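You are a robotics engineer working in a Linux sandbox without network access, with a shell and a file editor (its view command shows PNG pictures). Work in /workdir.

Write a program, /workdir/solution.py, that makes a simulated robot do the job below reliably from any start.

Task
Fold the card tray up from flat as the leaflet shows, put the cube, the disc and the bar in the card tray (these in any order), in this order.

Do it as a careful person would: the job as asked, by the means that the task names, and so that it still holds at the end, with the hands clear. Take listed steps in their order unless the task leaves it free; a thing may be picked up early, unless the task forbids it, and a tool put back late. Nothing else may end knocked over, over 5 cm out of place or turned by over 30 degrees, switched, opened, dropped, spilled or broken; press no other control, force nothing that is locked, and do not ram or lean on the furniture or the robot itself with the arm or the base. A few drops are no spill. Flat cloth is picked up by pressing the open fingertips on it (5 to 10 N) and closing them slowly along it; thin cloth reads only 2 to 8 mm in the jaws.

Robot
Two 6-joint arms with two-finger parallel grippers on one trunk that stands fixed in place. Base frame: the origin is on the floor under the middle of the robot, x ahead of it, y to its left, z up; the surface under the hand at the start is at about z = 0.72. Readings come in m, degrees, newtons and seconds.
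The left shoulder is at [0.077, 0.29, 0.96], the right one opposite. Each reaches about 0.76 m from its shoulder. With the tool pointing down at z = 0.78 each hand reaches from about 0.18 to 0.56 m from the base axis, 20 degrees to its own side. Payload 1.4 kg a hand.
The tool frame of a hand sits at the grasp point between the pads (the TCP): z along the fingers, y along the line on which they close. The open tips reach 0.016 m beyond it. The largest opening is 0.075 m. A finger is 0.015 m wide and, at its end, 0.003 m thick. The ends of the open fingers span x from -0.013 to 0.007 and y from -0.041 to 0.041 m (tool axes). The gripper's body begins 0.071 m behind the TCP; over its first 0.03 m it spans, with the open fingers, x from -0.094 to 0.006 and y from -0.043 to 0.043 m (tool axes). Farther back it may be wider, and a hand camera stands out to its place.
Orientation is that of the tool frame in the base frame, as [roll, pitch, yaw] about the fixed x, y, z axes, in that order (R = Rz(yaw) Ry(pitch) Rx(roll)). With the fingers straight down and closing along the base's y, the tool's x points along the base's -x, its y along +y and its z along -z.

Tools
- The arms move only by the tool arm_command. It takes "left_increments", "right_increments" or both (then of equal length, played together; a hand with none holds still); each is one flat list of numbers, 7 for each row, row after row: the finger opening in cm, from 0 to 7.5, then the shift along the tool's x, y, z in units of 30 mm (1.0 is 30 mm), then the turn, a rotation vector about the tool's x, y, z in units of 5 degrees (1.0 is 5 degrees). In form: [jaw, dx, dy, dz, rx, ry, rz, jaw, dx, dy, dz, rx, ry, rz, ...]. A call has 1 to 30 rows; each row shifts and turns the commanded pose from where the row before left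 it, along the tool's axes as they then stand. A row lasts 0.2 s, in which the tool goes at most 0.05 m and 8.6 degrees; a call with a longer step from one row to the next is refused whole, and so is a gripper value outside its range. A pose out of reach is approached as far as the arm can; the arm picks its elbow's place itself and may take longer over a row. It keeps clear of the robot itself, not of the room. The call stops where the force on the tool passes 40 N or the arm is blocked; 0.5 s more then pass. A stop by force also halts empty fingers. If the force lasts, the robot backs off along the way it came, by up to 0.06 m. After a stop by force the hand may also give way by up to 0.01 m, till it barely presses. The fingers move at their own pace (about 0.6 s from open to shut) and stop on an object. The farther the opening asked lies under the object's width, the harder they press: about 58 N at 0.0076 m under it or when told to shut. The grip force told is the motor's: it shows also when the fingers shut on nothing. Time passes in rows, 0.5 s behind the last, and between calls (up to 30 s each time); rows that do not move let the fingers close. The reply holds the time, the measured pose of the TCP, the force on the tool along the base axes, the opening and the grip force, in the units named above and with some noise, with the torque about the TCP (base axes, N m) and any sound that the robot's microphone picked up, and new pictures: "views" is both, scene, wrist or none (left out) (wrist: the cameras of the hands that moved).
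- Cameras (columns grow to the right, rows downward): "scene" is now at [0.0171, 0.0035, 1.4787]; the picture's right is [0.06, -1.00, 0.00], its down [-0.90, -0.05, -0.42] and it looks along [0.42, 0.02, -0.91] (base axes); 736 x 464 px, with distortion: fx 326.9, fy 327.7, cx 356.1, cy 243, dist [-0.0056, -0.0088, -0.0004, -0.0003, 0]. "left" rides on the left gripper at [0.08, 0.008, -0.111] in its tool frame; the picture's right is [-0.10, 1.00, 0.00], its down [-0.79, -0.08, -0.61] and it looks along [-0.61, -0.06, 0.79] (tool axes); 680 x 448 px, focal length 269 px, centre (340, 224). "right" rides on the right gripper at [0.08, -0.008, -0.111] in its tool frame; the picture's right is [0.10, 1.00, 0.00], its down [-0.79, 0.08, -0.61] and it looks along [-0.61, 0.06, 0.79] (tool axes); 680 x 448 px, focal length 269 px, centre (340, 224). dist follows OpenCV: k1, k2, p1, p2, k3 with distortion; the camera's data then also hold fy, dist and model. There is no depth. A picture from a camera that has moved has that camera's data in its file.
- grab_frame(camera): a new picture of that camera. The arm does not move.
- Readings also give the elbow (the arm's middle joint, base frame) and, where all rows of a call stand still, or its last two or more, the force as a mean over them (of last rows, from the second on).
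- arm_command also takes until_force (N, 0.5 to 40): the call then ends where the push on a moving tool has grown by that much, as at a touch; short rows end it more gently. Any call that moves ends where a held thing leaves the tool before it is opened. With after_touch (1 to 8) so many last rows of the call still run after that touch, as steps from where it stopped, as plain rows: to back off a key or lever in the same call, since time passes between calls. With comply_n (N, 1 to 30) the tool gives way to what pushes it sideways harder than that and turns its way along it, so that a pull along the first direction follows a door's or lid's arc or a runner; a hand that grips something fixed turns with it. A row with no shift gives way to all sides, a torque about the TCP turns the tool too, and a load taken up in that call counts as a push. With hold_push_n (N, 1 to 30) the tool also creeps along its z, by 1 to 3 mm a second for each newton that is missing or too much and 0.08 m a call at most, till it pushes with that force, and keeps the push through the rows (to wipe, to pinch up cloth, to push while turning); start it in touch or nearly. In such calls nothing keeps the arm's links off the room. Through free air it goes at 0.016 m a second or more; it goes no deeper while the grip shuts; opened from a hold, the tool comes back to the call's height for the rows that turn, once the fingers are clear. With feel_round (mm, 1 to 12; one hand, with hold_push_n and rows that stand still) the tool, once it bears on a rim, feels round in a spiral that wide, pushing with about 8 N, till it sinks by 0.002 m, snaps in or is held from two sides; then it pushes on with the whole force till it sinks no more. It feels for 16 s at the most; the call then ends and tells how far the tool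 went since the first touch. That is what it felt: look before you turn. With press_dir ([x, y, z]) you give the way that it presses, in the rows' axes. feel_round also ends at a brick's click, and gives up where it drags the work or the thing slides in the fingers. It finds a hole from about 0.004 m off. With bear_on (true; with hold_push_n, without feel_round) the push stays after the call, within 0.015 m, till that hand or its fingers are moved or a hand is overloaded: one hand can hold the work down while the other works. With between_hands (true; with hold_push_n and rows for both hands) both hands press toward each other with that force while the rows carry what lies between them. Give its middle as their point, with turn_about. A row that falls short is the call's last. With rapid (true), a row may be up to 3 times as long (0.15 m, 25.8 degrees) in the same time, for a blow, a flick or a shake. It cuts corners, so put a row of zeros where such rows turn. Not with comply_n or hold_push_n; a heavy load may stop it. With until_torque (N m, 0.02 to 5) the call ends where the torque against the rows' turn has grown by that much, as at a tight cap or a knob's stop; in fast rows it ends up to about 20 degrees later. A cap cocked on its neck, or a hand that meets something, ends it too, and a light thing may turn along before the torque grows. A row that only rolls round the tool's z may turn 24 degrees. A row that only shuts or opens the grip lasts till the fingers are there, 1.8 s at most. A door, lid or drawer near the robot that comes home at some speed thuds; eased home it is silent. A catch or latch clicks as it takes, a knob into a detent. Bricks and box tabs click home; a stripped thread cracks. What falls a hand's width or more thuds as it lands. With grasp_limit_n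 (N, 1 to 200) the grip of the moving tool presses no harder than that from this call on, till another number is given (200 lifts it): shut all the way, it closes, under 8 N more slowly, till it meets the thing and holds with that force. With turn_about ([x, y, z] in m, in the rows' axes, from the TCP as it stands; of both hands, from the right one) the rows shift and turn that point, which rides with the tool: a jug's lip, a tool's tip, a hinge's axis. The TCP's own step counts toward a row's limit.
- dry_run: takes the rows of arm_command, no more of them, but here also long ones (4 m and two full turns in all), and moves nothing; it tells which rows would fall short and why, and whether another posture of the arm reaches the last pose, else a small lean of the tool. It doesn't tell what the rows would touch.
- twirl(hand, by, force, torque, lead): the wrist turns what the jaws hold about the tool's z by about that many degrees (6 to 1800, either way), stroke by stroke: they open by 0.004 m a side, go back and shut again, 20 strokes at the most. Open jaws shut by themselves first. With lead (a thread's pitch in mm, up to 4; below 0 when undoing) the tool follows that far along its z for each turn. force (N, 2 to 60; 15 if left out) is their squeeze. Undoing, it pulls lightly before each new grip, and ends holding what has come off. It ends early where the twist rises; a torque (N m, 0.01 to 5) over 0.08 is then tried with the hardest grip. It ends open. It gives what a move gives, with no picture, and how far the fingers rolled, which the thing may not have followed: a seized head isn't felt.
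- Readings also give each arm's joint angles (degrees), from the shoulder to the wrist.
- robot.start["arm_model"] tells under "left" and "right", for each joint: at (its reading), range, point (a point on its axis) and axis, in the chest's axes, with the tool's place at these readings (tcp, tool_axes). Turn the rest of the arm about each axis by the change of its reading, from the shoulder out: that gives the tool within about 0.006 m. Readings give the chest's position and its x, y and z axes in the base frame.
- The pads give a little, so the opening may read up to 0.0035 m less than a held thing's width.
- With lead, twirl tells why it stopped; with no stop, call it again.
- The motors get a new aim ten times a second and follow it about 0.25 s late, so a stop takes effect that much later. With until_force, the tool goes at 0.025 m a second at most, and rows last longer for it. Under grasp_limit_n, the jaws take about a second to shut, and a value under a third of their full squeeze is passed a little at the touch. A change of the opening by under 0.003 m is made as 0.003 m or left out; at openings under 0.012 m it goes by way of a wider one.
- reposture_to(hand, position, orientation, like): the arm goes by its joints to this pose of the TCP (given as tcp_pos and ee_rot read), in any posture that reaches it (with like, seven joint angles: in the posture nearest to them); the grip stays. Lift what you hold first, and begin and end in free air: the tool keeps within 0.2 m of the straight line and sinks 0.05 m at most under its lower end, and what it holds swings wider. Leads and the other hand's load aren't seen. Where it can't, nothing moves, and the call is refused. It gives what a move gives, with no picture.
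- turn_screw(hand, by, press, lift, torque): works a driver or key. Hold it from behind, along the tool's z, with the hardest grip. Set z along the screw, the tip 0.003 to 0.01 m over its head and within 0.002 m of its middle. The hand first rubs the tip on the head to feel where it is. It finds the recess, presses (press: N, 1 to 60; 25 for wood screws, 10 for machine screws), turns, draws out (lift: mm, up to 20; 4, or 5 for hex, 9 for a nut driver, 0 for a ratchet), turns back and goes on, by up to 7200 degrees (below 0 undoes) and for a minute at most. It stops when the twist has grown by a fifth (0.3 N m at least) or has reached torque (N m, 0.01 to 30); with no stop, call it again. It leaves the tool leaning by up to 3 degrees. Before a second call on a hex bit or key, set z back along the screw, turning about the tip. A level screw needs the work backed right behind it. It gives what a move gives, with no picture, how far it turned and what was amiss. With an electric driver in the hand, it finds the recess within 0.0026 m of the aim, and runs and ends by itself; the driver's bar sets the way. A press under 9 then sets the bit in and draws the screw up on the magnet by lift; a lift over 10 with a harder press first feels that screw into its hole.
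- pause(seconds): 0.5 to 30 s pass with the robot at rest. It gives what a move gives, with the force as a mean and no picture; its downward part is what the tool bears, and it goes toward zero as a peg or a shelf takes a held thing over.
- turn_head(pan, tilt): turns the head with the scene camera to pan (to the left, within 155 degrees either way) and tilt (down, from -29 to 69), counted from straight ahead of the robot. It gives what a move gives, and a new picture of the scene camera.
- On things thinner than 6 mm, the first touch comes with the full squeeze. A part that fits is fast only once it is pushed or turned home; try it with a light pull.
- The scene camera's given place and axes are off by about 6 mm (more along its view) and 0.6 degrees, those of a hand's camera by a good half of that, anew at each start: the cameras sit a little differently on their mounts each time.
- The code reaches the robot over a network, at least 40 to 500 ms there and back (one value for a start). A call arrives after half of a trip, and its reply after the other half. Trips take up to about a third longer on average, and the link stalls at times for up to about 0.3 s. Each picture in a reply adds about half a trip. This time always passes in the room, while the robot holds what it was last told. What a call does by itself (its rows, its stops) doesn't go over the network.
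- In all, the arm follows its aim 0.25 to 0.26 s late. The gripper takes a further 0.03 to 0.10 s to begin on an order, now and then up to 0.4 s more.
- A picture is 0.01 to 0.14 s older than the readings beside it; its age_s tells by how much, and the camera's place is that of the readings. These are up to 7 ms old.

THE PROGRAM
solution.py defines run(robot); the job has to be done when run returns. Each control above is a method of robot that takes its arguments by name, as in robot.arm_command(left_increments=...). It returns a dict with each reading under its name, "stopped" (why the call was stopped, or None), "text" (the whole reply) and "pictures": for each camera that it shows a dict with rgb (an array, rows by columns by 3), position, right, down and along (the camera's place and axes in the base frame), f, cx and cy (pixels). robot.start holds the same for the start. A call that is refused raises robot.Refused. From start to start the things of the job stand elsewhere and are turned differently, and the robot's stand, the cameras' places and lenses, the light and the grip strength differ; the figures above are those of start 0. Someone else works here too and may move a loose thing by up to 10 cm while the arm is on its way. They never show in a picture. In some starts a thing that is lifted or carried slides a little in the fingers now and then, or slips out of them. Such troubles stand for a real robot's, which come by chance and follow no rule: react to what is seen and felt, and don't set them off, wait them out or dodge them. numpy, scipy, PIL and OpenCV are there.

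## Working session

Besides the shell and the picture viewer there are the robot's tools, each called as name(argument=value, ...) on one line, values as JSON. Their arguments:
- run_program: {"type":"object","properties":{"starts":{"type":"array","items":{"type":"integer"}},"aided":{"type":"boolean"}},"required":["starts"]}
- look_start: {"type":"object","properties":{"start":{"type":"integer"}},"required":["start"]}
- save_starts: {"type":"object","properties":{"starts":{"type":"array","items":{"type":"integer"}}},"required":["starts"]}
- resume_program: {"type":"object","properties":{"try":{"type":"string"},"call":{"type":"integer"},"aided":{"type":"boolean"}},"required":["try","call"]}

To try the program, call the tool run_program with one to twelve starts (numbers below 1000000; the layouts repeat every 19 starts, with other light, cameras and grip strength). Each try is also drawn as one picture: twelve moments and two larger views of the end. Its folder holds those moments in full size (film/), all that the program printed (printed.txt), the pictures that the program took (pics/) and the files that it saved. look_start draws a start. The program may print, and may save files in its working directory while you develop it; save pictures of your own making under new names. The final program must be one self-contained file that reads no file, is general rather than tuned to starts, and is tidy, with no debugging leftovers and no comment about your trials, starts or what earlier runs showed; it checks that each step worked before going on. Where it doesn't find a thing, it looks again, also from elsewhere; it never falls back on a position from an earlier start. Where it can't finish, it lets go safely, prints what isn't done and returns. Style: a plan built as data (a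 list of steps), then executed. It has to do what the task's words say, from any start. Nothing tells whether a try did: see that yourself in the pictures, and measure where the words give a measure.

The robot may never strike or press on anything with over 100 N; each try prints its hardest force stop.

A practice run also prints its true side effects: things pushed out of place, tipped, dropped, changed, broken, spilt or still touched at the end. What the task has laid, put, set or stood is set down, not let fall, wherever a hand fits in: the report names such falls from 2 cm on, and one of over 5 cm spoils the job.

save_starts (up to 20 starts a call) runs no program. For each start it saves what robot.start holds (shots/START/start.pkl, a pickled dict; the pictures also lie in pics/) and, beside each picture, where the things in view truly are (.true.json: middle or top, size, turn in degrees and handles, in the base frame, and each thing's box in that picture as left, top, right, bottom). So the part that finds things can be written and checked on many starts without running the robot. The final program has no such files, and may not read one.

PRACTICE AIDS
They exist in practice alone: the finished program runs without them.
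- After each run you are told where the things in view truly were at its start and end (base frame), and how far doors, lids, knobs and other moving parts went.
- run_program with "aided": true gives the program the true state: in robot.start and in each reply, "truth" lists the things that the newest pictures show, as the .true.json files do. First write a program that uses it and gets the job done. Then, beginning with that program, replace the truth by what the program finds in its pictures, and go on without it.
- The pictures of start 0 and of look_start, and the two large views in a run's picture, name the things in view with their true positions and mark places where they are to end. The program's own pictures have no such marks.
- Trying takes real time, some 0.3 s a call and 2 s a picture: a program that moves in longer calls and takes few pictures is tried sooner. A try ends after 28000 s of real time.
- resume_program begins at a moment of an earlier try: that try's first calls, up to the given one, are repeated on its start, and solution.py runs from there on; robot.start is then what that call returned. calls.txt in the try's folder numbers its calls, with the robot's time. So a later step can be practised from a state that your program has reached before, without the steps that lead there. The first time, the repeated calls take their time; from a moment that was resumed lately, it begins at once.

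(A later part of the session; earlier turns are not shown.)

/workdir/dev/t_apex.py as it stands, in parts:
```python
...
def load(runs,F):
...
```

```bash
cd /workdir; cat dev/s_arm.py
```

```text
TIP = np.array([0.003, 0.0, 0.016])         # the end of the shut fingers, in tool axes
APEX = np.array([0.005, 0.0025, 0.016])     # the point of a finger as its camera sees it, from the jaw's face
OPEN = 0.075
# What is calibrated for an arm: joint offsets, the shift and tilt of its foot, the sag of four joints,
# and the shift and turn of its camera; each with its usual value and spread.
USUAL = np.concatenate([np.zeros(11), np.radians([0.04, 0.08, 0.5, 0.5]), np.zeros(6)])
SPREAD = np.concatenate([np.radians([1.5] * 3 + [2.5] * 3), [0.005] * 3, np.radians([0.8] * 2),
                         np.radians([0.04, 0.08, 0.4, 0.5]), [0.004] * 3, np.radians([0.35] * 3)])


class Arm:
    """Turns an arm's readings into true poses, and true poses into aims."""

    def __init__(self, start, hand):
        self.hand, self.chain, self.errors = hand, Chain(start, hand), USUAL.copy()
        self.read(start)
        self.jaw = min(self.width, OPEN)
        self.rebase()

    def read(self, reply):
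        hand = self.hand
        self.p_read = np.array(reply[hand + '_tcp_pos'])
        self.R_read = Rotation.from_euler('xyz', reply[hand + '_ee_rot'], degrees=True).as_matrix()
        self.q = self.chain.inverse(self.p_read, self.R_read, np.radians(reply[hand + '_joint angles'])[Chain.USED])[0]
        self.force, self.width = np.array(reply[hand + '_ft_force']), reply[hand + '_gripper_width']

    def rebase(self):
        self.q_aim = self.q

    def weight_torques(self, q):
        _, R, points, axes = self.chain.forward(q)
        centres = np.array([points[1] + points[2], points[2] + points[3], points[3] + points[5],
                            2 * points[5] + 0.06 * R[:, 2]]) / 2
        borne = (np.array([1, 2, 3, 5]) >= np.arange(1, 5)[:, None]) * np.array([15, 10, 8, 7])
        levers = borne @ centres - borne.sum(1)[:, None] * points[1:5]
        return axes[1:5, 1] * levers[:, 0] - axes[1:5, 0] * levers[:, 1]

    @staticmethod
    def joint_errors(errors, torques):
        return errors[:6] + np.concatenate([[0], errors[11:15] * torques, [0]])

    def true(self, q, errors=None, torques=None):
        """The true pose of the TCP at these joint readings."""
        errors = self.errors if errors is None else errors
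        p, R = self.chain.forward(q + self.joint_errors(errors, self.weight_torques(q) if torques is None else torques))[:2]
        tilt, foot = rot([*errors[9:11], 0]), self.chain.point[0]
        return tilt @ (p - foot) + foot + errors[6:9], tilt @ R

    def solve(self, p, R, q, margin=0.0):
        """Joint aims near q for a true pose of the TCP, and by how much they miss it."""
        tilt, foot = rot([*self.errors[9:11], 0]), self.chain.point[0]
        bent = self.joint_errors(self.errors, self.weight_torques(q))
        q, miss = self.chain.inverse(tilt.T @ (p - foot - self.errors[6:9]) + foot, tilt.T @ R, q + bent, margin)
        return q - self.joint_errors(self.errors, self.weight_torques(q - bent)), miss

    def at(self, point=TIP):
        p, R = self.true(self.q)
        return p + R @ point

    def aim(self, point=TIP):
        p, R = self.true(self.q_aim)
        return p + R @ point, R

    def shot(self, picture):
        """The hand camera's view, placed where the camera truly is."""
        view = View(picture)
        p, R = self.chain.forward(self.q)[:2]
        view.q, view.torques, view.width = self.q, self.weight_torques(self.q), self.width
        view.mount = R.T @ (view.pos - p), R.T @ view.R
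        view.pos, view.R = self.camera(view, self.errors)
        return view

    @staticmethod
    def mount(view, errors):
        return view.mount[0] + errors[15:18], rot(errors[18:21]) @ view.mount[1]

    def camera(self, view, errors):
        p, R = self.true(view.q, errors, view.torques)
        pos, axes = self.mount(view, errors)
        return p + R @ pos, R @ axes


def finger_points(width):
    return np.array([APEX * (1, side, 1) + (0, side * width / 2, 0) for side in (1, -1)])


def calibrate(arms, traces, tips, frames):
    """Fits the arms' errors and the blank's frames to traces (hand, view, frame number, outline) and fingertips."""
    n = len(USUAL)

    def unpack(x):
        errors = {hand: USUAL + SPREAD * x[i * n:(i + 1) * n] for i, hand in enumerate(HANDS)}
        return errors, [f.moved(*d * (0.01, 0.01, 1.0)) for f, d in zip(frames, x[2 * n:].reshape(-1, 3))]

    def outline_misses(errors, moved):
        return [((view.project(moved[k].world(points), *arms[hand].camera(view, errors[hand])) - hit) * normal).sum(1)
                for hand, view, k, (points, hit, normal) in traces]

    def misses(x):
        errors, moved = unpack(x)
        fingers = [(view.project(finger_points(view.width), *Arm.mount(view, errors[hand])) - uv).ravel() * 5
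                   for hand, view, uv in tips]
        outlines = [m / np.sqrt(1 + m * m / 4) ** 0.5 * 5 / np.sqrt(len(m)) for m in outline_misses(errors, moved)]
        return np.concatenate(outlines + fingers + [x])

    x = np.concatenate([(arms[hand].errors - USUAL) / SPREAD for hand in HANDS] + [np.zeros(3 * len(frames))])
    errors, moved = unpack(least_squares(misses, x, method='lm', max_nfev=12 * len(x), ftol=1e-4).x)
    for hand in HANDS:
        arms[hand].errors = errors[hand]
    return moved, [np.sqrt(np.mean(m * m)) for m in outline_misses(errors, moved)]


class Hands:
    """Moves the arms along ways given in true poses."""

    def __init__(self, robot):
        self.robot = robot
        self.arms = {hand: Arm(robot.start, hand) for hand in HANDS}
        self.reply = robot.start

    def call(self, name, **arguments):
        self.reply = getattr(self.robot, name)(**arguments)
        if 'left_tcp_pos' in self.reply:
            for arm in self.arms.values():
                arm.read(self.reply)
        return self.reply

    def view(self, camera, fresh=True):
        if fresh:
            self.call('grab_frame', camera=camera)
        picture = self.reply['pictures'][camera]
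        return View(picture) if camera == 'scene' else self.arms[camera].shot(picture)

    def rows(self, arm, way):
        """Joint aims and jaw openings, a row each, along legs that name a place p for a point of the tool,
        its axes R, the jaw, the step per row and rows of rest at the end."""
        q, jaw, rows = arm.q_aim, arm.jaw, []
        tcp, R0 = arm.true(q)
        point = TIP
        for leg in way:
            point, jaw = leg.get('point', point), leg.get('jaw', jaw)
            p0 = tcp + R0 @ point
            p1, R1 = leg.get('p', p0), leg.get('R', R0)
            turn = rotvec(R1 @ R0.T)
            count = leg.get('rows') or int(1 + max(np.linalg.norm(p1 - p0) / leg.get('step', 0.025),
                                                   np.degrees(np.linalg.norm(turn)) / 7))
            for k in np.arange(1, count + 1) / count:
                R = rot(k * turn) @ R0
                tcp = p0 + k * (p1 - p0) - R @ point
                q, miss = arm.solve(tcp, R, q)
                if miss > 0.003:
                    raise Trouble(f'the {arm.hand} hand cannot reach {np.round(tcp, 3)}')
                rows.append((q, jaw))
            rows += [(q, jaw)] * leg.get('rest', 0)
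            R0 = R1
        return rows

    def move(self, ways, views=None, **options):
        """Plays the ways of one or both hands together; tells whether they were gone to their ends."""
        return self.play({hand: self.rows(self.arms[hand], way) for hand, way in ways.items()}, views, **options)

    def play(self, paths, views=None, **options):
        length = max(map(len, paths.values()))
        for first in range(0, length, 30):
            arguments = dict(options, **({'views': views} if views and first + 30 >= length else {}))
            for hand, path in paths.items():
                arm, increments = self.arms[hand], []
                p0, R0 = arm.chain.forward(arm.q_aim)[:2]
                for i in range(first, min(first + 30, length)):
                    arm.q_aim, arm.jaw = path[min(i, len(path) - 1)]
                    p, R = arm.chain.forward(arm.q_aim)[:2]
                    increments += [arm.jaw * 100, *(R0.T @ (p - p0) / 0.03), *(np.degrees(rotvec(R0.T @ R)) / 5)]
                    p0, R0 = p, R
                arguments[hand + '_increments'] = [round(float(x), 6) for x in increments]
            reply = self.call('arm_command', **arguments)
            short = [hand for hand in paths if reply['stopped'] or f'{hand} hand out of reach' in reply['text']]
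            for hand in short:
                self.arms[hand].rebase()
            if short:
                return False
        return True
```

```bash
cd /workdir/dev; cat xp.py mk.sh fake.py; for f in e15 e16 e17; do echo "### $f"; cat $f.py; done
```

```text
np.set_printoptions(precision=1, suppress=True, linewidth=200)
class Spy:
    """dev wrapper: logs calls"""
    def __init__(s, robot, start=None, first=0):
        s.r = robot; s.start = dict(robot.start); s.Refused = robot.Refused; s.log = []; s.known = {t['name']: t for t in robot.start.get('truth', [])}; s.n = first; s.truth = robot.start.get('truth')
        if start is not None: s.start['arm_model'] = start
        s.log.append(('start', {}, s.start))
    def __getattr__(s, name):
        def f(**kw):
            o = getattr(s.r, name)(**kw); s.n += 1; s.log.append((name, kw, o))
            if o.get('pictures') and 'truth' in o: s.truth = o['truth']; s.known.update({t['name']: t for t in o['truth']})
            for line in o['text'].split('\n'):
                if not line.startswith(('left_', 'right_', 'chest', 'head', 'time', 'left joints', 'right joints', 'truth')) and name != 'dry_run' and line.strip() not in ('', 'taken'): print(f'   [{s.n}]', line[:230])
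            return o
        return f
    def save(s): pickle.dump(s.log, open('log.pkl', 'wb'))
class XP:
    def __init__(s, robot, state=None):
        if state:
            d = pickle.load(open(state, 'rb')); s.spy = Spy(robot, d['model'], d['n']); s.h = Hands(s.spy); s.f = Frame(*d['frame']); s.off = d.get('off'); s.spy.known = {**d.get('known', {}), **s.spy.known}
            for k, a in s.h.arms.items(): a.errors, a.q_aim, a.jaw = d[k]
        else:
            s.spy = Spy(robot); s.h = Hands(s.spy)
    def mark(s, name):
        d = dict(known=s.spy.known, off=getattr(s, 'off', None), model=s.spy.start['arm_model'], n=s.spy.n, frame=(*s.f.origin[:2], s.f.yaw), **{k: (a.errors, a.q_aim, a.jaw) for k, a in s.h.arms.items()})
        pickle.dump(d, open(name + '.pkl', 'wb')); print('MARK', name, s.spy.n)
    def T(s, x, y, z): return s.f.world([x, y, z])
    def rep(s, tag, hands='l', point=TIP):
        t = f'{s.spy.n:3d} {tag}:'
        for h in hands:
            a = s.h.arms['left' if h == 'l' else 'right']
            t += f' {h} aim {s.f.local(a.aim(point)[0])} at {s.f.local(a.at(point))} F {s.f.R.T @ a.force}'
        o = s.h.reply
        if o.get('pictures') and 'truth' in o:
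            ang = {''.join(w[0] for w in x['name'].split()[2:]): round(x['now']) for x in o['truth'] if 'now' in x and abs(x['now']) > 1.5}
            t += ' | ' + ' '.join(f'{k}={v}' for k, v in sorted(ang.items()))
            for x in o['truth']:
                if x['name'] == 'card tray': t += f" tray {s.f.local(np.array(x['centre']) - (*s.off[:2], 0))} {wrap(x['yaw'] - s.f.yaw):.0f} {x['tilt']}"
        print(t)
def dev_calib(x):
    h = x.h
    x.f, fit = locate_blank(View(h.reply['pictures']['scene']))
    C = x.f.origin; traces, tips = [], []
    park = {'left': dict(p=np.array([0.27, 0.2, 0.95]), R=tool(-30, 10)), 'right': dict(p=np.array([0.25, -0.36, 0.95]), R=tool(0, 10))}
    h.move({k: [dict(park[k], jaw=OPEN)] for k in HANDS})
    for hand, sg in (('right', 1), ('left', -1)):
        a = h.arms[hand]
        d = C - a.chain.point[0]; head = np.degrees(np.arctan2(d[1], d[0]))
        for yaw, tilt, roll, dist in ((0, 5, 0, .26), (0, 20, 0, .22), (-25, 10, 20, .24), (40, 20, -15, .24), (70, 5, -10, .24), (20, -5, 15, .2), (-30, 15, 0, .3)):
            for lean in range(0, 45, 4):
                R = rz(head) @ ry(-lean) @ tool(sg * yaw, tilt, sg * roll); p = C - R @ unit([-0.42, 0, 0.9]) * dist + R @ [-0.077, 0, 0.127]
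                q, miss = a.solve(p - R @ TIP, R, a.q_aim, 0.15)
                if miss < 1e-3 and q[2] > np.radians(40): break

            h.move({hand: [dict(p=p, R=R, rest=4)]}, views='wrist')
            v = h.view(hand, False)
            f, fit = locate_blank(v, x.f, 0.06)
            tr = trace_blank(v, f)
            if tr is not None: traces.append((hand, v, 0, tr))
            uv = [fingertip(v.light, g) for g in v.project(finger_points(v.width), *Arm.mount(v, a.errors))]

            if all(u is not None for u in uv): tips.append((hand, v, np.array(uv)))
        h.move({hand: [park[hand]]})
    best = []
    for hand in HANDS:
        T = [t for t in tips if t[0] == hand]; best.append((hand, T[0][1], np.median([t[2] for t in T], 0)))
    import time; t = time.time()
    (x.f,), rms = calibrate(h.arms, traces, best, [x.f])
    print('rms', np.round(rms, 2).tolist(), time.time() - t, x.f.origin.round(4).tolist(), x.f.yaw)
    t = [t for t in x.spy.start['truth'] if t['name'] == 'card tray'][0]
    x.off = np.array([*(t['centre'][:2] - x.f.origin[:2]), 0])
def finger(side, jaw):
    return np.array([0.005, side * (jaw / 2 + 0.001), 0.016])
def retruth(x):
    off = x.off
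    """dev: moves the frame with the truth's tray, keeping the offset that the calibration has"""
    t = x.spy.known['card tray']
    x.f = Frame(t['centre'][0] - off[0], t['centre'][1] - off[1], t['yaw'] - off[2])

def angle(x, name): return x.spy.known.get('card tray ' + name, {'now': 0})['now']
def tab(x, end='right'):
    c = np.cumsum([np.radians(angle(x, f'{end} {k}')) for k in ('outer wall', 'wall top', 'inner wall')])
    return np.round([98.3 + np.cos(c) @ [53, 6.85, 54.35], 1.5 + np.sin(c) @ [53, 6.85, 54.35]], 2).tolist()
#!/bin/bash
cd /workdir/dev; cat s_base.py s_view.py s_arm.py xp.py $@ > ../solution.py
"""dev: runs solution.run against a kinematic stand-in (no physics), to catch reach errors and typos"""
import sys,pickle,numpy as np,os
from scipy.spatial.transform import Rotation as Ro
src=open('/workdir/solution.py').read(); S={}; exec(compile(src,'solution.py','exec'),S)
L=pickle.load(open(f'/workdir/runs/{sys.argv[1]}/log.pkl','rb')); k=int(sys.argv[2]) if len(sys.argv)>2 else -1
last=dict(L[k][2]); 
for _,_,o in L[:k if k>0 else None][::-1]:
    if 'truth' in o and o.get('pictures'): last.setdefault('truth',o['truth']); break
class Robot:
    start=dict(last, arm_model=L[0][2]['arm_model']); Refused=RuntimeError
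    def __getattr__(s,n): return lambda **kw: dict(last,stopped=None,text='')
os.chdir('/workdir/tmp'); S['run'](Robot())
### e15
WN = {1: 'back wall', -1: 'front wall'}
def pry(x, side, top, grip, force, xt=10, head=180, tilt=5, c=14, hand='right'):
    h = x.h; a = h.arms[hand]; k = hand[0]; T = x.T; s = side
    th = np.radians(angle(x, WN[side])); edge = 61.5 + 53.4 * np.cos(th) + 1.5 * np.sin(th)
    Rf = lambda r: x.f.R @ rx(side * r) @ tool(head, tilt)
    y = 61.5 - c - 2; jaw = (edge + 4 - y) / 1000; pt = finger(s, jaw); z = -4
    h.move({hand: [dict(p=T(xt, side * y, 30 + 53 * np.sin(th)), R=Rf(-3), jaw=jaw, point=pt), dict(p=T(xt, side * y, 9), step=.01, rest=2), dict(p=T(xt, side * y, z), step=.003, rest=1)]})
    z -= (force - a.force[2]) / 1.4
    h.move({hand: [dict(p=T(xt, side * y, z), point=pt, step=.004), dict(jaw=0, rows=3, rest=3)]}, grasp_limit_n=grip)
    w0 = a.width; pt = finger(s, w0); y = x.f.local(a.aim(pt)[0])[1] - 3 * side; x.rep(f'shut {w0} {h.reply[hand + "_grip_force"]}', k, pt)
    h.move({hand: [dict(p=T(xt, y, z + max(0, r - 20) * 0.1), point=pt, R=Rf(r), rows=1) for r in np.linspace(-3, top, int(top / 2.5))[1:]] + [dict(rest=1)]}, views='wrist')
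    x.rep(f'roll {top} {a.width} {h.reply[hand + "_grip_force"]}', k, finger(s, a.width))
    h.move({hand: [dict(p=T(xt, y, 0), point=pt, jaw=0.075, rows=3, rest=1), dict(p=T(xt, y, 15), point=pt), dict(p=T(xt, y, 70), R=Rf(0), point=pt)]}, views='wrist'); x.rep('off', '')
    retruth(x)
def erect(x, side, top=138, xt=10, head=180, tilt=15, lean=30, hand='right', dwell=0):
    h = x.h; a = h.arms[hand]; k = hand[0]; T = x.T; th = angle(x, WN[side])
    W = lambda a, r: T(xt, side * (61.5 + r * np.cos(np.radians(a))), 1.5 + r * np.sin(np.radians(a)))
    Rw = lambda a: x.f.R @ rx(side * (a - 90)) @ tool(head, tilt)
    first = max(th, 90 - lean); R = Rw(first); p = W(th, 24)
    h.move({hand: [dict(p=p - 0.05 * R[:, 2], R=R, jaw=.036), dict(p=p, step=.01, rest=1), dict(p=W(first, 24), jaw=0, rows=4, rest=2)]}, views='wrist', grasp_limit_n=200); x.rep('grip', k)
    h.move({hand: [dict(p=W(a, 21), R=Rw(a), step=.01) for a in np.linspace(first, top, 16)] + [dict(rest=2)]}, views='wrist'); x.rep(f'up {top}', k)
    if dwell: h.call('pause', seconds=dwell)
    h.move({hand: [dict(p=W(a, 23), R=Rw(a), step=.01) for a in np.arange(top, 84, -6)] + [dict(jaw=.04, rows=4), dict(p=W(85, 70))]}, views='wrist'); x.rep('open', '')
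    retruth(x)
### e16
def carry(x, side, goal, xt=0, head=180, tilt=15, lift=25):
    h = x.h; th = angle(x, WN[side])
    W = lambda f, r, z=0: f.world([xt, side * (61.5 + r * np.cos(np.radians(th))), z + 1.5 + r * np.sin(np.radians(th))])
    R = lambda f: f.R @ rx(side * (th - 90)) @ tool(head, tilt)
    h.move({'right': [dict(p=W(x.f, 80), R=R(x.f), jaw=.036), dict(p=W(x.f, 24), step=.01, rest=1), dict(jaw=0, rows=4)]}, grasp_limit_n=200)
    h.move({'right': [dict(p=W(x.f, 24, lift), step=.01), dict(p=W(goal, 24, lift), R=R(goal), step=.015, rest=1)]}, views='wrist'); x.rep('air', 'r')
    h.move({'right': [dict(p=W(goal, 24), step=.006, rest=1), dict(jaw=.036, rows=3), dict(p=W(goal, 90))]}, views='wrist'); retruth(x); x.rep('set', 'r')
def hold(x, at=(-40, 5), head=45, tilt=24, force=22, jaw=0.04):
    h = x.h; a = h.arms['left']; T = x.T
    R = x.f.R @ tool(head, tilt); pt = np.array([0.005, 0, 0.016])
    h.move({'left': [dict(p=T(*at, 130), R=R, jaw=jaw, point=pt), dict(p=T(*at, 12), step=.015, rest=2), dict(p=T(*at, -4), step=.003, rest=1)]})
    z = -4 - (force - a.force[2]) / 1.4
    h.move({'left': [dict(p=T(*at, z), point=pt, step=.004, rest=1)]}, views='wrist'); x.rep('hold', 'l', pt)
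def ear(x, side, top=135, radius=40, z=16, head=180, tilt=18, lean=26):
    h = x.h; T = x.T; w = np.radians(angle(x, WN[side]))
    R = lambda a: x.f.R @ rx(-side * np.interp(a, [30, 110], [lean, 0])) @ tool(head, tilt)
    yh = 61.5 + z * np.cos(w)
    P = lambda a, dz=0: T(94.9 + radius * np.cos(np.radians(a)), side * (yh - radius * np.sin(np.radians(a))), z + dz + np.interp(a, [50, 110], [0, 16]))
    h.move({'right': [dict(p=P(-25, 80) + x.f.R @ [0, side * .03, 0], R=R(0), jaw=0), dict(p=P(-25), step=.015, rest=1)]}, views='wrist'); x.rep('beside', 'r')
    for lo, hi in ((-15, 25), (35, 65), (75, 105), (115, top)):
        h.move({'right': [dict(p=P(a), R=R(a), rows=1) for a in np.linspace(lo, hi, 5)] + [dict(rest=1)]}, views='wrist'); x.rep(str(hi), 'r')
    h.move({'right': [dict(p=P(a), rows=1) for a in np.linspace(top - 10, 70, 8)] + [dict(p=P(60, 90))]}, views='wrist'); x.rep('off', 'r')
### e17
def ear2(x, side, dwell=0, top=145, radius=44, z=28, head=180, tilt=10, wall=82, grip=12, jaw=0.0):
    h = x.h; T = x.T; a = h.arms['right']
    Wf = lambda w: rx(side * (w - 90))
    R = lambda al, w=wall: x.f.R @ Wf(w) @ tool(head - side * al, tilt)
    P = lambda al, w=wall, z=z: T(*(Wf(w) @ [radius * np.cos(np.radians(al)), -side * radius * np.sin(np.radians(al)), z] + [94.9, side * 61.5, 1.5]))
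    w0 = angle(x, WN[side]); a0 = 8
    h.move({'right': [dict(p=P(0, w0, 90), R=R(a0), jaw=0.036), dict(p=P(0, w0), step=.012, rest=1), dict(p=P(a0), jaw=jaw, rows=4, rest=2)]}, views='wrist', grasp_limit_n=grip); x.rep(f'grip {a.width}', 'r')
    for lo, hi in ((14, top),):
        h.move({'right': [dict(p=P(al), R=R(al), rows=1) for al in np.linspace(lo, hi, 22)] + [dict(rest=1)]}, views='wrist'); x.rep(f'{hi} {a.width}', 'r')
    if dwell: h.call("pause", seconds=dwell)
    h.move({"right": [dict(p=P(al), R=R(al), rows=1) for al in np.arange(top - 7, 86, -7)] + [dict(jaw=.03, rows=4), dict(p=P(90, z=95))]}, views='wrist'); x.rep('off', '')
```

```bash
cd /workdir/dev; for f in e19 e20 e21 e23 e24; do echo "### $f"; cat $f.py; done; cat t_fit.py; cat mont.py
```

```text
### e19
def pitch(x, side, top=68, xt=60, head=180, tilt=-20, r=26):
    h = x.h; T = x.T; th = angle(x, WN[side]); hinge = np.array([98.3, 0, 0])
    W = lambda r: np.array([xt, side * (61.5 + r * np.cos(np.radians(th))), 1.5 + r * np.sin(np.radians(th))])
    P = lambda b, r=r: T(*(ry(b) @ (W(r) - hinge) + hinge + (0, 0, b / 40)))
    R = lambda b: x.f.R @ ry(b) @ rx(side * (th - 90)) @ tool(head, tilt)
    h.move({'right': [dict(p=P(0, 90), R=R(0), jaw=.036), dict(p=P(0), step=.01, rest=1), dict(jaw=0, rows=4)]}, grasp_limit_n=200)
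    for lo, hi in ((0, 30), (30, 50), (50, top)):
        h.move({'right': [dict(p=P(b), R=R(b), rows=1) for b in np.linspace(lo, hi, 8)[1:]] + [dict(rest=1)]}, views='wrist'); x.rep(f'pitch {hi}', 'r')
    h.move({'right': [dict(p=P(b), R=R(b), rows=1) for b in np.linspace(top, 0, 16)[1:]] + [dict(rest=1), dict(jaw=.036, rows=3), dict(p=P(0, 100))]}, views='wrist'); x.rep('off', ''); retruth(x)
### e20
def sweep(x, tilt=12, y=-5):
    h = x.h; T = x.T; a = h.arms['right']
    R = lambda r: x.f.R @ ry(r) @ tool(90, tilt)
    leg = lambda X, Z, r, jaw, **k: dict(p=T(X, y, Z), R=R(r), jaw=jaw, point=finger(1, jaw), **k)
    th = angle(x, 'right outer wall'); c, s = lambda d: np.cos(np.radians(d)), lambda d: np.sin(np.radians(d))
    def go(tag, legs, **o):
        h.move({'right': legs + [dict(rest=1)]}, views='wrist', **o); x.rep(f'{tag} {a.width}', 'r', finger(1, a.width))
    X0 = 98.3 + 112 * c(th) + 18
    legs = [leg(X0, 130, 20, .012), leg(X0, 111 * s(th) - 30, 20, .012, step=.015)]
    legs += [leg(102 + 109 * c(p), 111 * s(p) - np.interp(p, [30, 90], [30, 20]), 20, .012, rows=1) for p in np.linspace(th, 90, 14)]
    for b in np.linspace(0, 120, 17)[1:]:
        X, Z = np.interp(b, [45, 90, 150], [97, 101, 99]) - 36 * s(b) + 5 * c(b), 56 + 36 * c(b) + 3 * s(b); r = np.interp(b, [90, 150], [20, 0])
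        legs.append(leg(X, Z, r, max(.012, (110 - X) / 1000 / c(r)) if b > 60 else .04, rows=1))
    go('over', legs, grasp_limit_n=200)
    x.mark('over')
def tuck(x, tilt=12, y=-5):
    h = x.h; T = x.T; a = h.arms['right']
    R = lambda r: x.f.R @ ry(r) @ tool(90, tilt)
    leg = lambda X, Z, r, jaw, **k: dict(p=T(X, y, Z), R=R(r), jaw=jaw, point=finger(1, jaw), **k)
    def go(tag, legs, **o):
        h.move({'right': legs + [dict(rest=1)]}, views='wrist', **o); x.rep(f'{tag} {a.width} {h.reply["right_grip_force"]}', 'r', finger(1, a.width))
    go('down', [leg(68, 24, 4, .038, step=.005), leg(68, 9, 0, .034, step=.005)])
    go('in', [leg(78, 10, 0, .022, rows=3)])
    go('in', [leg(86, 12, 0, .014, rows=3)])
    go('shut', [leg(92, 12, 0, .006, rows=3)])
    go('loose', [leg(90, 10, 0, .011, rows=3)])
    go('loose', [leg(88, 10, 0, .0145, rows=3)])
    go('off', [dict(p=T(95, y, 12), point=TIP, jaw=.035, rows=4), dict(p=T(95, y, 110))])
### e21
def creep(x, side, plan, xt=10, head=180, tilt=15):
    h = x.h; T = x.T
    for top, dwell in plan:
        th = angle(x, WN[side])
        W = lambda a, r: T(xt, side * (61.5 + r * np.cos(np.radians(a))), 1.5 + r * np.sin(np.radians(a)))
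        Rw = lambda a: x.f.R @ rx(side * (a - 90)) @ tool(head, tilt)
        h.move({'right': [dict(p=W(th, 70), R=Rw(th), jaw=.036), dict(p=W(th, 24), step=.012), dict(jaw=0, rows=4)] + [dict(p=W(a, 22), R=Rw(a), step=.01) for a in np.linspace(th, top, 12)] + [dict(rest=2)]}, views='wrist', grasp_limit_n=200); m = angle(x, WN[side]), angle(x, 'left ' + WN[side][:-4] + 'ear'), x.f.R.T @ h.arms['right'].force
        for _ in range(dwell // 30): h.call('pause', seconds=30)
        h.move({'right': [dict(p=W(a, 23), R=Rw(a), step=.01) for a in np.arange(top, 84, -6)] + [dict(jaw=.04, rows=4), dict(p=W(85, 70))]}, views='wrist')
        print(top, dwell, m, '->', angle(x, WN[side])); retruth(x)
### e23
cosd, sind = lambda d: np.cos(np.radians(d)), lambda d: np.sin(np.radians(d))
def lean_on(x, hand, at, pt, force):
    h = x.h; a = h.arms[hand]; T = x.T; z = -4
    h.move({hand: [dict(p=T(*at, 9), step=.012, rest=2, point=pt), dict(p=T(*at, z), step=.003, rest=1)]})
    z -= (force - a.force[2]) / 1.4
    h.move({hand: [dict(p=T(*at, z), point=pt, step=.004)]})
    return z
def pry2(x, side, top, grip, force, xt=10, head=180, tilt=5, hand='right', dwell=0):
    h = x.h; a = h.arms[hand]; k = hand[0]; T = x.T; s = side if head == 180 else -side
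    th = angle(x, WN[side]); edge = 61.5 + 53.4 * cosd(th) + 1.5 * sind(th)
    Rf = lambda r: x.f.R @ rx(side * r) @ tool(head, tilt)
    y = edge + 5 - 74; pt = finger(s, .074)
    h.move({hand: [dict(p=T(xt, side * y, 30 + 53 * sind(th)), R=Rf(-3), jaw=.074, point=pt)]})
    z = lean_on(x, hand, (xt, side * y), pt, force)
    h.move({hand: [dict(jaw=0, rows=3, rest=3)]}, grasp_limit_n=grip)
    w0 = a.width * 1000; pt = finger(s, w0 / 1000); y = x.f.local(a.aim(pt)[0])[1] * side - 3; x.rep(f'shut {w0} {h.reply[hand + "_grip_force"]}', k, pt)
    c = w0 - 53.4 * cosd(th); ths = np.arange(th, 130); E = np.array([c + 53.4 * cosd(ths), 53.4 * sind(ths)])
    h0 = E[:, 0] @ [sind(3), cosd(3)]; dist = np.hypot(*E); rolls = np.degrees(np.arctan2(E[1], E[0]) - np.arcsin(np.clip(h0 / dist, -1, 1))); jaws = np.sqrt(np.maximum(dist ** 2 - h0 ** 2, 0))
    n = rolls.argmax() + 1
    for lo, hi in zip([-3] + top, top):
        h.move({hand: [dict(p=T(xt, side * y, z), point=finger(s, np.interp(r, rolls[:n], jaws[:n]) / 1000), R=Rf(r), rows=1) for r in np.linspace(lo, hi, int((hi - lo) / 2.5) + 1)[1:]] + [dict(rest=1)]}, views='wrist')
        x.rep(f'roll {hi} want {np.interp(hi, rolls[:n], ths[:n]):.0f} {np.interp(hi, rolls[:n], jaws[:n]):.1f}: {a.width} {h.reply[hand + "_grip_force"]}', k, finger(s, a.width))
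    if dwell: h.call('pause', seconds=dwell)
    pt = finger(s, .074)
    h.move({hand: [dict(p=T(xt, side * y, 0), point=pt, jaw=0.074, rows=3, rest=1), dict(p=T(xt, side * y, 15)), dict(p=T(xt, side * y, 70), R=Rf(0))]}, views='wrist', grasp_limit_n=200); retruth(x); x.rep('off', '')
def erect2(x, side, top=125, xt=10, head=180, tilt=10, lean=33, hand='right'):
    h = x.h; a = h.arms[hand]; k = hand[0]; T = x.T; th = angle(x, WN[side]); s = side if head == 180 else -side
    W = lambda a, r: T(xt, side * (61.5 + r * cosd(a)), 1.5 + r * sind(a))
    Rw = lambda a: x.f.R @ rx(side * (a - 90)) @ tool(head, tilt)
    first = max(th, 90 - lean); R = Rw(first); jaw = .04; pt = finger(-s, jaw)
    ey, ez = 61.5 + 53.4 * cosd(th) + 1.5 * sind(th), 53.4 * sind(th)
    z = max(3, ez - 26); p = T(xt, side * (ey + 7 - (ez - z) / np.tan(np.radians(first))), z)
    h.move({hand: [dict(p=p - 0.05 * R[:, 2], R=R, jaw=jaw, point=pt), dict(p=p, step=.01, rest=1)]}, views='wrist'); x.rep('under', k, pt)
    h.move({hand: [dict(p=W(first, 24), point=TIP, jaw=0, rows=4, rest=2)]}, views='wrist', grasp_limit_n=200); x.rep(f'grip {a.width}', k)
    h.move({hand: [dict(p=W(a, 21), R=Rw(a), step=.01) for a in np.linspace(first, top, 14)] + [dict(rest=2)]}, views='wrist'); x.rep(f'up {top}', k)
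    h.move({hand: [dict(p=W(a, 23), R=Rw(a), step=.01) for a in np.arange(top, 79, -6)] + [dict(jaw=.04, rows=4), dict(p=W(80, 70))]}, views='wrist'); retruth(x); x.rep('open', '')
def crease(x, side, xt=10, head=180, tilt=10, roll=25, top=150, hand='right', force=22, dwell=30):
    h = x.h; a = h.arms[hand]; k = hand[0]; T = x.T; s = side if head == 180 else -side
    th = angle(x, WN[side]); edge = 61.5 + 53.4 * cosd(th) + 1.5 * sind(th)
    Rf = lambda r: x.f.R @ rx(side * r) @ tool(head, tilt)
    y = max(edge + 6 - 74, 5); pt = finger(s, .074)
    h.move({hand: [dict(p=T(xt, side * y, 75), R=Rf(0), jaw=.074, point=pt)]})
    z = lean_on(x, hand, (xt, side * y), pt, force); x.rep('lean', k, pt)
    last = (61.5 - y) * sind(top + 5) / sind(top + 5 - roll); print(y, last)
    leg = lambda r, j, **o: dict(p=T(xt, side * y, z), R=Rf(r), jaw=j / 1000, point=finger(s, j / 1000), rows=1)
    js = np.linspace(74, last, 13); rs = np.interp(js, [48, 70], [roll, 0])
    for i in (0, 4, 8):
        h.move({hand: [leg(r, j) for r, j in zip(rs[i + 1:i + 5], js[i + 1:i + 5])] + [dict(rest=2)]}, views='wrist', grasp_limit_n=200); x.rep(f'j {js[i + 4]:.0f} {a.width} {h.reply[hand + "_grip_force"]}', k, finger(s, a.width))
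    if dwell: h.call('pause', seconds=dwell)
    h.move({hand: [leg(r, j) for r, j in zip(rs[::-2], js[::-2])] + [dict(p=T(xt, side * y, 8), step=.008), dict(p=T(xt, side * y, 75))]}, views='wrist'); retruth(x); x.rep('off', '')
### e24
def tuck2(x, tilt=12, y=-5, low=9, high=13, limit=35):
    h = x.h; T = x.T; a = h.arms['right']
    R = lambda r: x.f.R @ ry(r) @ tool(90, tilt)
    leg = lambda X, Z, r, jaw, **k: dict(p=T(X, y, Z), R=R(r), jaw=jaw, point=finger(1, jaw), **k)
    def go(tag, legs, **o):
        if not h.move({'right': legs + [dict(rest=1)]}, views='wrist', **o): h.arms['left'].rebase()
        x.rep(f'{tag} {tab(x)} {a.width} {h.reply["right_grip_force"]}', 'r', mid)
    mid = np.array([0.005, 0, 0.016])
    go('down', [leg(68, 24, 4, .038, step=.005), leg(68, low, 0, .034, step=.005)])
    go('shut', [dict(p=T(95, y, high), point=mid, jaw=0, rows=5, rest=2)], grasp_limit_n=limit)
    h.call('pause', seconds=10)
    for lim in (3, 5, 2):
        go('open', [dict(p=T(95, y, 16), point=mid, jaw=.014, rows=4)])
        go(f'light {lim}', [dict(jaw=0, rows=6)], grasp_limit_n=lim)
        go('drag', [dict(p=T(95, y, 5), point=mid, rows=10)])
        if tab(x)[1] < 2.2: break
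    go('off', [dict(p=T(95, y, 10), point=mid, jaw=.035, rows=4), dict(p=T(95, y, 110))], grasp_limit_n=200)
def press(x, tilt=12, y=-3):
    h = x.h; T = x.T
    h.move({'right': [dict(p=T(93, y, 75), R=x.f.R @ tool(90, tilt), jaw=0, rest=3), dict(p=T(93, y, 44), step=.004, rest=2)]}, views='wrist', grasp_limit_n=200); x.rep(f'press {tab(x)}', 'r')
    h.move({'right': [dict(p=T(93, y, 110))]}, views='wrist'); x.rep('off', '')
import pickle,time,sys
for f in ('f1_base','f2_things','f3_see','f4_arm'): exec(open(f+'.py').read())
np.set_printoptions(precision=3,suppress=True,linewidth=200)
ims=[]; out={}
for n in range(19):
    s=pickle.load(open(f'/workdir/shots/{n}/start.pkl','rb'))
    d=pickle.load(open(f'/workdir/runs/056_start{n}/log.pkl','rb'))[-1][2] if n<10 else s
    v=View(d['pictures']['scene'],np.zeros(101)); t0=time.time()
    for h in HANDS:
        a=Arm(s,h); a.read(d); v.hide(a.balls(a.q,a.width),RADII+0.005)
    tr=search(v,v.card(),Tray((0.42,-0.13,-135)),0.25,np.arange(-90,90,4),0); t1=time.time()
    tr=climb([(v,v.card())],tr,sizes=(4,2)); t2=time.time(); tr,q=refine([v],tr,{}); t3=time.time()
    lf=search(v,v.paper(),Leaflet((0.55,-0.25,-45-90)),0.3,np.arange(-45,46,5),0.1); lf=climb([(v,v.paper())],lf)
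    print(n,tr.frame.pose,round(q,2),lf.frame.pose,lf.frame.world((0,96.5,0))[:2]); out[n]=lf.frame.pose
    im=d['pictures']['scene']['rgb'].copy()
    for t in (tr,lf): cv2.drawContours(im,cv2.findContours(v.outline(t)[0],0,1)[0],-1,(255,0,255),1)
    cv2.drawContours(im,cv2.findContours((v.open<.5).astype(np.uint8),0,1)[0],-1,(0,255,0),1)
    ims.append(im[:400,150:650])
ims.append(ims[0]*0); pickle.dump(out,open('leaflets.pkl','wb'))
cv2.imwrite('/workdir/tmp/a.png',cv2.resize(np.vstack([np.hstack(ims[i:i+5]) for i in range(0,20,5)]),None,fx=.62,fy=.62,interpolation=cv2.INTER_AREA)[...,::-1])
import sys
from PIL import Image, ImageDraw
def mont(files, out, cols=2, scale=1.0, crop=None):
    ims=[]
    for f in files:
        im=Image.open(f).convert('RGB')
        if crop: im=im.crop(crop)
        im=im.resize((int(im.width*scale),int(im.height*scale)),Image.LANCZOS)
        ImageDraw.Draw(im).text((4,4),f.split('/')[-1],fill=(255,255,0)); ims.append(im)
    w=max(i.width for i in ims); h=max(i.height for i in ims)
    W=Image.new('RGB',(w*cols,h*((len(ims)+cols-1)//cols)))
    for j,im in enumerate(ims): W.paste(im,((j%cols)*w,(j//cols)*h))
    W.save(out)
if __name__=='__main__':
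    import argparse
    a=argparse.ArgumentParser(); a.add_argument('files',nargs='+'); a.add_argument('-c',type=int,default=2); a.add_argument('-s',type=float,default=1); a.add_argument('-o',default='/workdir/tmp/a.png'); a.add_argument('--crop',default=None)
    a=a.parse_args(); mont(a.files,a.o,a.c,a.s,tuple(map(int,a.crop.split(','))) if a.crop else None)
```

View /workdir/start0/pics/000_scene.png

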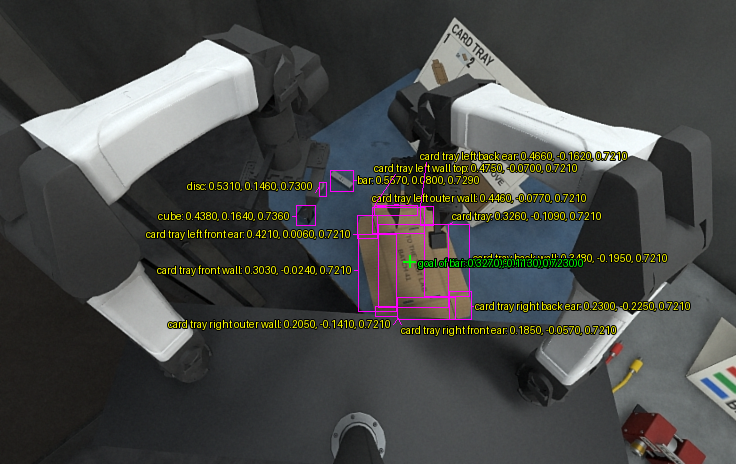

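```bash
cd /workdir; ls runs | tail -30; ls runs/055_start10 runs/055_start10/pics runs/055_start10/film; cat runs/055_start10/printed.txt | cut -c1-250; cat shots/10/pics/000_scene.true.json | head -c 2500
```

```text
036_start10
037_start10
038_start10
039_start10
040_start10
041_start10
042_start10
043_start10
044_start10
045_start10
046_start10
047_start10
048_start10
049_start10
050_start10
051_start10
052_start10
053_start10
054_start10
055_start10
056_start0
056_start1
056_start2
056_start3
056_start4
056_start5
056_start6
056_start7
056_start8
056_start9
runs/055_start10:
calls.txt
end1.pkl
film
film.png
log.pkl
pics
printed.txt
solution.py

runs/055_start10/film:
00_429s.png
01_429s.png
02_429s.png
03_457s.png
04_457s.png
05_457s.png
06_457s.png
07_457s.png
08_457s.png
09_474s.png
10_474s.png
11_474s.png

runs/055_start10/pics:
119_right.json
119_right.png
120_right.json
120_right.png
121_right.json
121_right.png
124_right.json
124_right.png
125_right.json
125_right.png
126_right.json
126_right.png
127_right.json
127_right.png
128_right.json
128_right.png
129_right.json
129_right.png
 83 down [65.29, 6.78] 0.0339 0.8: r aim [86. -5.  9.] at [83.6 -4.8  9.4] F [ 2.5 -2.7  3.9] | bw=86 fw=88 lfe=-12 rbe=90 rfe=89 riw=53 row=89 rwt=98 tray [0.7 1.2 1. ] 0 0
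 84 shut [91.94, 2.44] 0.0088 34.0: r aim [95. -5. 13.] at [96.  -3.8 12.2] F [ 0.3 -0.4 -3.5] | bw=84 fw=87 lfe=-12 rbe=90 rfe=90 riw=110 row=90 rwt=70 tray [1.7 1.5 2. ] 0 0
 86 open [90.17, 2.6] 0.0136 0.1: r aim [95. -5. 16.] at [97.1 -4.1 13.7] F [-1.2  2.5 -3. ] | bw=84 fw=87 lfe=-12 rbe=90 rfe=90 riw=108 row=90 rwt=70 tray [1.7 1.5 1. ] 0 0
 87 light 3 [90.66, 2.6] 0.0101 4.5: r aim [95. -5. 16.] at [96.3 -4.5 13.9] F [-1.2  4.6 -0.2] | bw=84 fw=87 lfe=-12 rbe=90 rfe=90 riw=109 row=90 rwt=69 tray [2.6 1.7 2. ] 0 0
 88 drag [91.94, 2.14] 0.0088 30.1: r aim [95. -5.  5.] at [96.8 -5.8 11.5] F [ 2.5 -3.4 23.3] | bw=84 fw=87 lfe=-12 rbe=90 rfe=90 riw=107 row=90 rwt=73 tray [2.6 1.7 1. ] 0 0
 89 off [90.66, 2.03] 0.0347 0.1: r aim [ 95.  -5. 110.] at [ 97.1  -4.7 107.1] F [-0.2  0.6 -3.2] | bw=84 fw=87 lfe=-12 rbe=90 rfe=90 riw=104 row=90 rwt=74 tray [2.4 2.7 1. ] 0 0
   [90] heard: click, click
 90 press [91.96, -0.37]: r aim [93. -3. 44.] at [96.1 -5.5 52. ] F [ 1.  -1.7 27.5] | bw=87 fw=88 lfe=-12 rbe=90 rfe=90 riw=87 row=90 rwt=94 tray [2.4 2.7 1. ] 0 0
 91 off: | bw=88 fw=88 lfe=-12 rbe=90 rfe=90 riw=87 row=89 rwt=92 tray [2.4 2.7 1. ] 0 0
MARK end1 91
{"time_s": 0.0, "things": [{"name": "card tray", "centre": [0.384, -0.102, 0.721], "size": [0.196, 0.123, 0.003], "yaw": -132.0, "tilt": 0, "foot_top_z": [0.72, 0.723], "box": [340, 235, 440, 322]}, {"name": "cube", "centre": [0.686, -0.085, 0.736], "size": [0.033, 0.033, 0.033], "yaw": 31.0, "tilt": 0, "foot_top_z": [0.72, 0.753], "box": [366, 162, 383, 182]}, {"name": "card tray inside", "top": [0.387, -0.105, 0.723], "size": [0.152, 0.096], "yaw": -132.0}, {"name": "disc", "centre": [0.667, 0.176, 0.73], "size": [0.046, 0.046, 0.02], "yaw": -100.0, "tilt": 0, "foot_top_z": [0.72, 0.74]}, {"name": "bar", "centre":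 [0.578, 0.119, 0.729], "size": [0.018, 0.07, 0.018], "yaw": -167.0, "tilt": 0, "foot_top_z": [0.72, 0.738], "box": [283, 202, 312, 214]}, {"name": "card tray left front ear", "centre": [0.402, 0.047, 0.721], "handles": [[0.42, 0.061, 0.721]], "moves": "turns", "axis": [0.74, -0.67, 0.0], "pivot": [0.382, 0.028, 0.721], "now": 0.0, "shut_open": [90.0, 0.0], "box": [314, 259, 340, 286]}, {"name": "card tray right outer wall", "centre": [0.3, -0.195, 0.721], "moves": "turns", "axis": [-0.74, 0.67, 0.0], "pivot": [0.318, -0.175, 0.721], "now": 0.0, "shut_open": [90.0, 0.0], "box": [409, 282, 460, 339]}, {"name": "card tray right front ear", "centre": [0.238, -0.134, 0.721], "handles": [[0.226, -0.154, 0.721]], "moves": "turns", "axis": [-0.74, 0.67, 0.0], "pivot": [0.255, -0.113, 0.721], "now": 0.0, "shut_open": [90.0, 0.0], "box": [394, 322, 427, 351]}, {"name": "card tray right wall top", "centre": [0.28, -0.217, 0.721], "moves": "turns", "axis": [-0.74, 0.67, 0.0], "pivot": [0.283, -0.214, 0.721], "now": 0.0, "shut_open": [90.0, 0.0], "box": [430, 297, 461, 339]}, {"name": "card tray right inner wall", "centre": [0.261, -0.239, 0.721], "handles": [[0.249, -0.252, 0.721]], "moves": "turns", "axis": [-0.74, 0.67, 0.0], "pivot": [0.278, -0.219, 0.721], "now": 0.0, "shut_open": [90.0, 0.0], "box": [432, 298, 480, 353]}, {"name": "card tray front wall", "centre": [0.319, -0.043, 0.721], "moves": "turns", "axis": [0.67, 0.74, 0.0], "pivot": [0.339, -0.061, 0.721], "now": 0.0, "shut_open": [90.0, 0.0], "box": [326, 270, 408, 340]}, {"name": "card tray right back ear", "centre": [0.367, -0.251, 0.721], "handles": [[0.349, -0.265, 0.721]], "moves": "turns", "axis": [-0.74, 0.67, 0.0], "pivot": [0.386, -0.232, 0.721], "now": 0.0, "shut_open": [90.0, 0.0], "box": [440, 266, 468, 294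]}, {"name": "card tray back wall", "centre": [0.45, -0.161, 0.721], "moves
```

View /workdir/runs/055_start10/film.png

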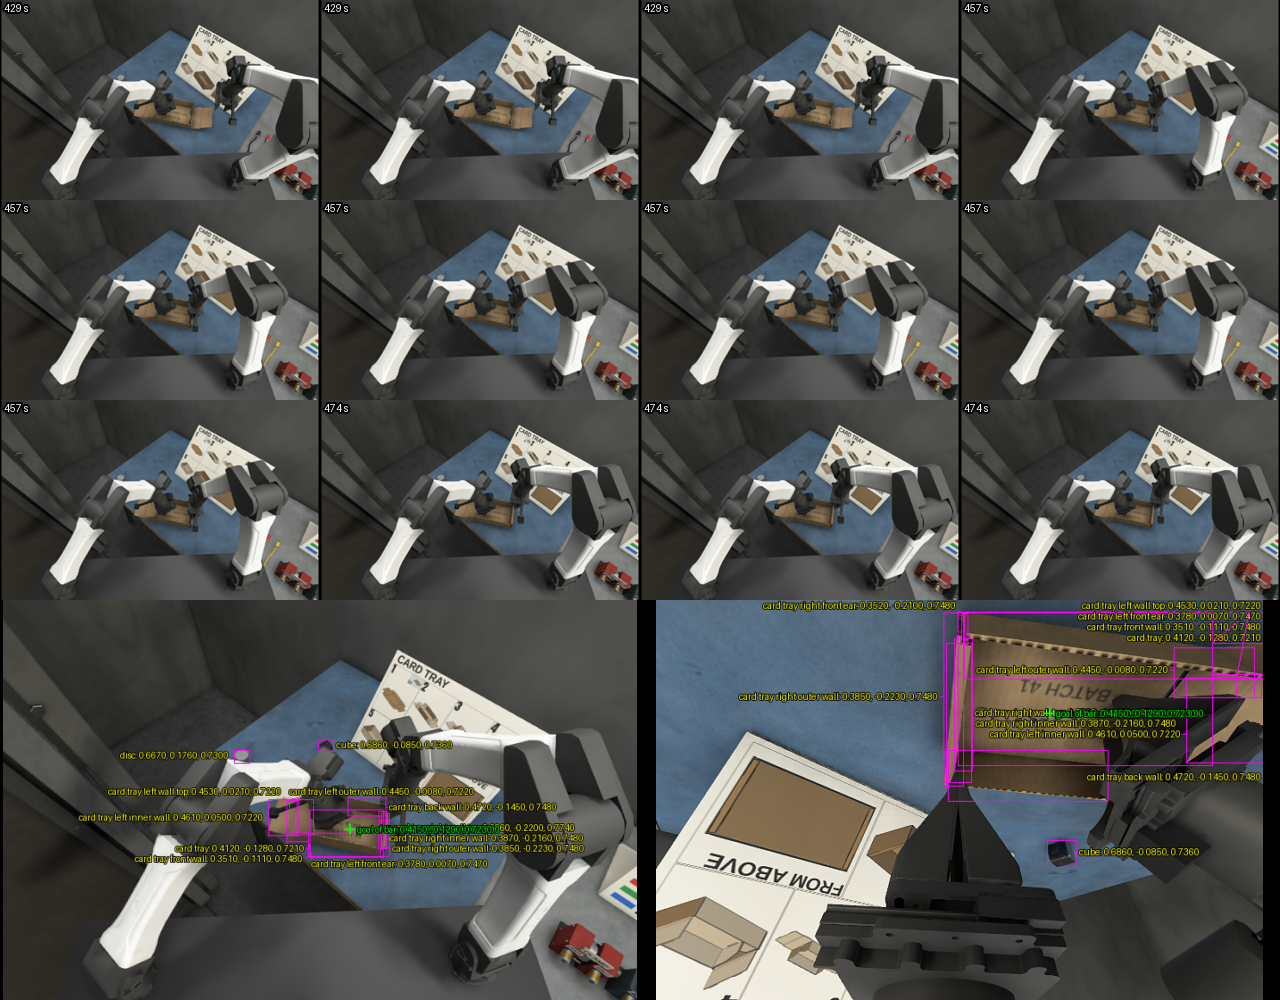

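```bash
cd /workdir; python - <<'E'
import pickle,cv2,numpy as np
ims=[]
for n in range(10):
    d=pickle.load(open(f'runs/056_start{n}/log.pkl','rb'))[-1][2]
    ims.append(d['pictures']['scene']['rgb'][20:400,170:620])
ims+= [ims[0]*0]*2
cv2.imwrite('tmp/a.png',cv2.resize(np.vstack([np.hstack(ims[i:i+4]) for i in range(0,12,4)]),None,fx=.85,fy=.85,interpolation=cv2.INTER_AREA)[...,::-1])
E
```

```text
(no output)
```

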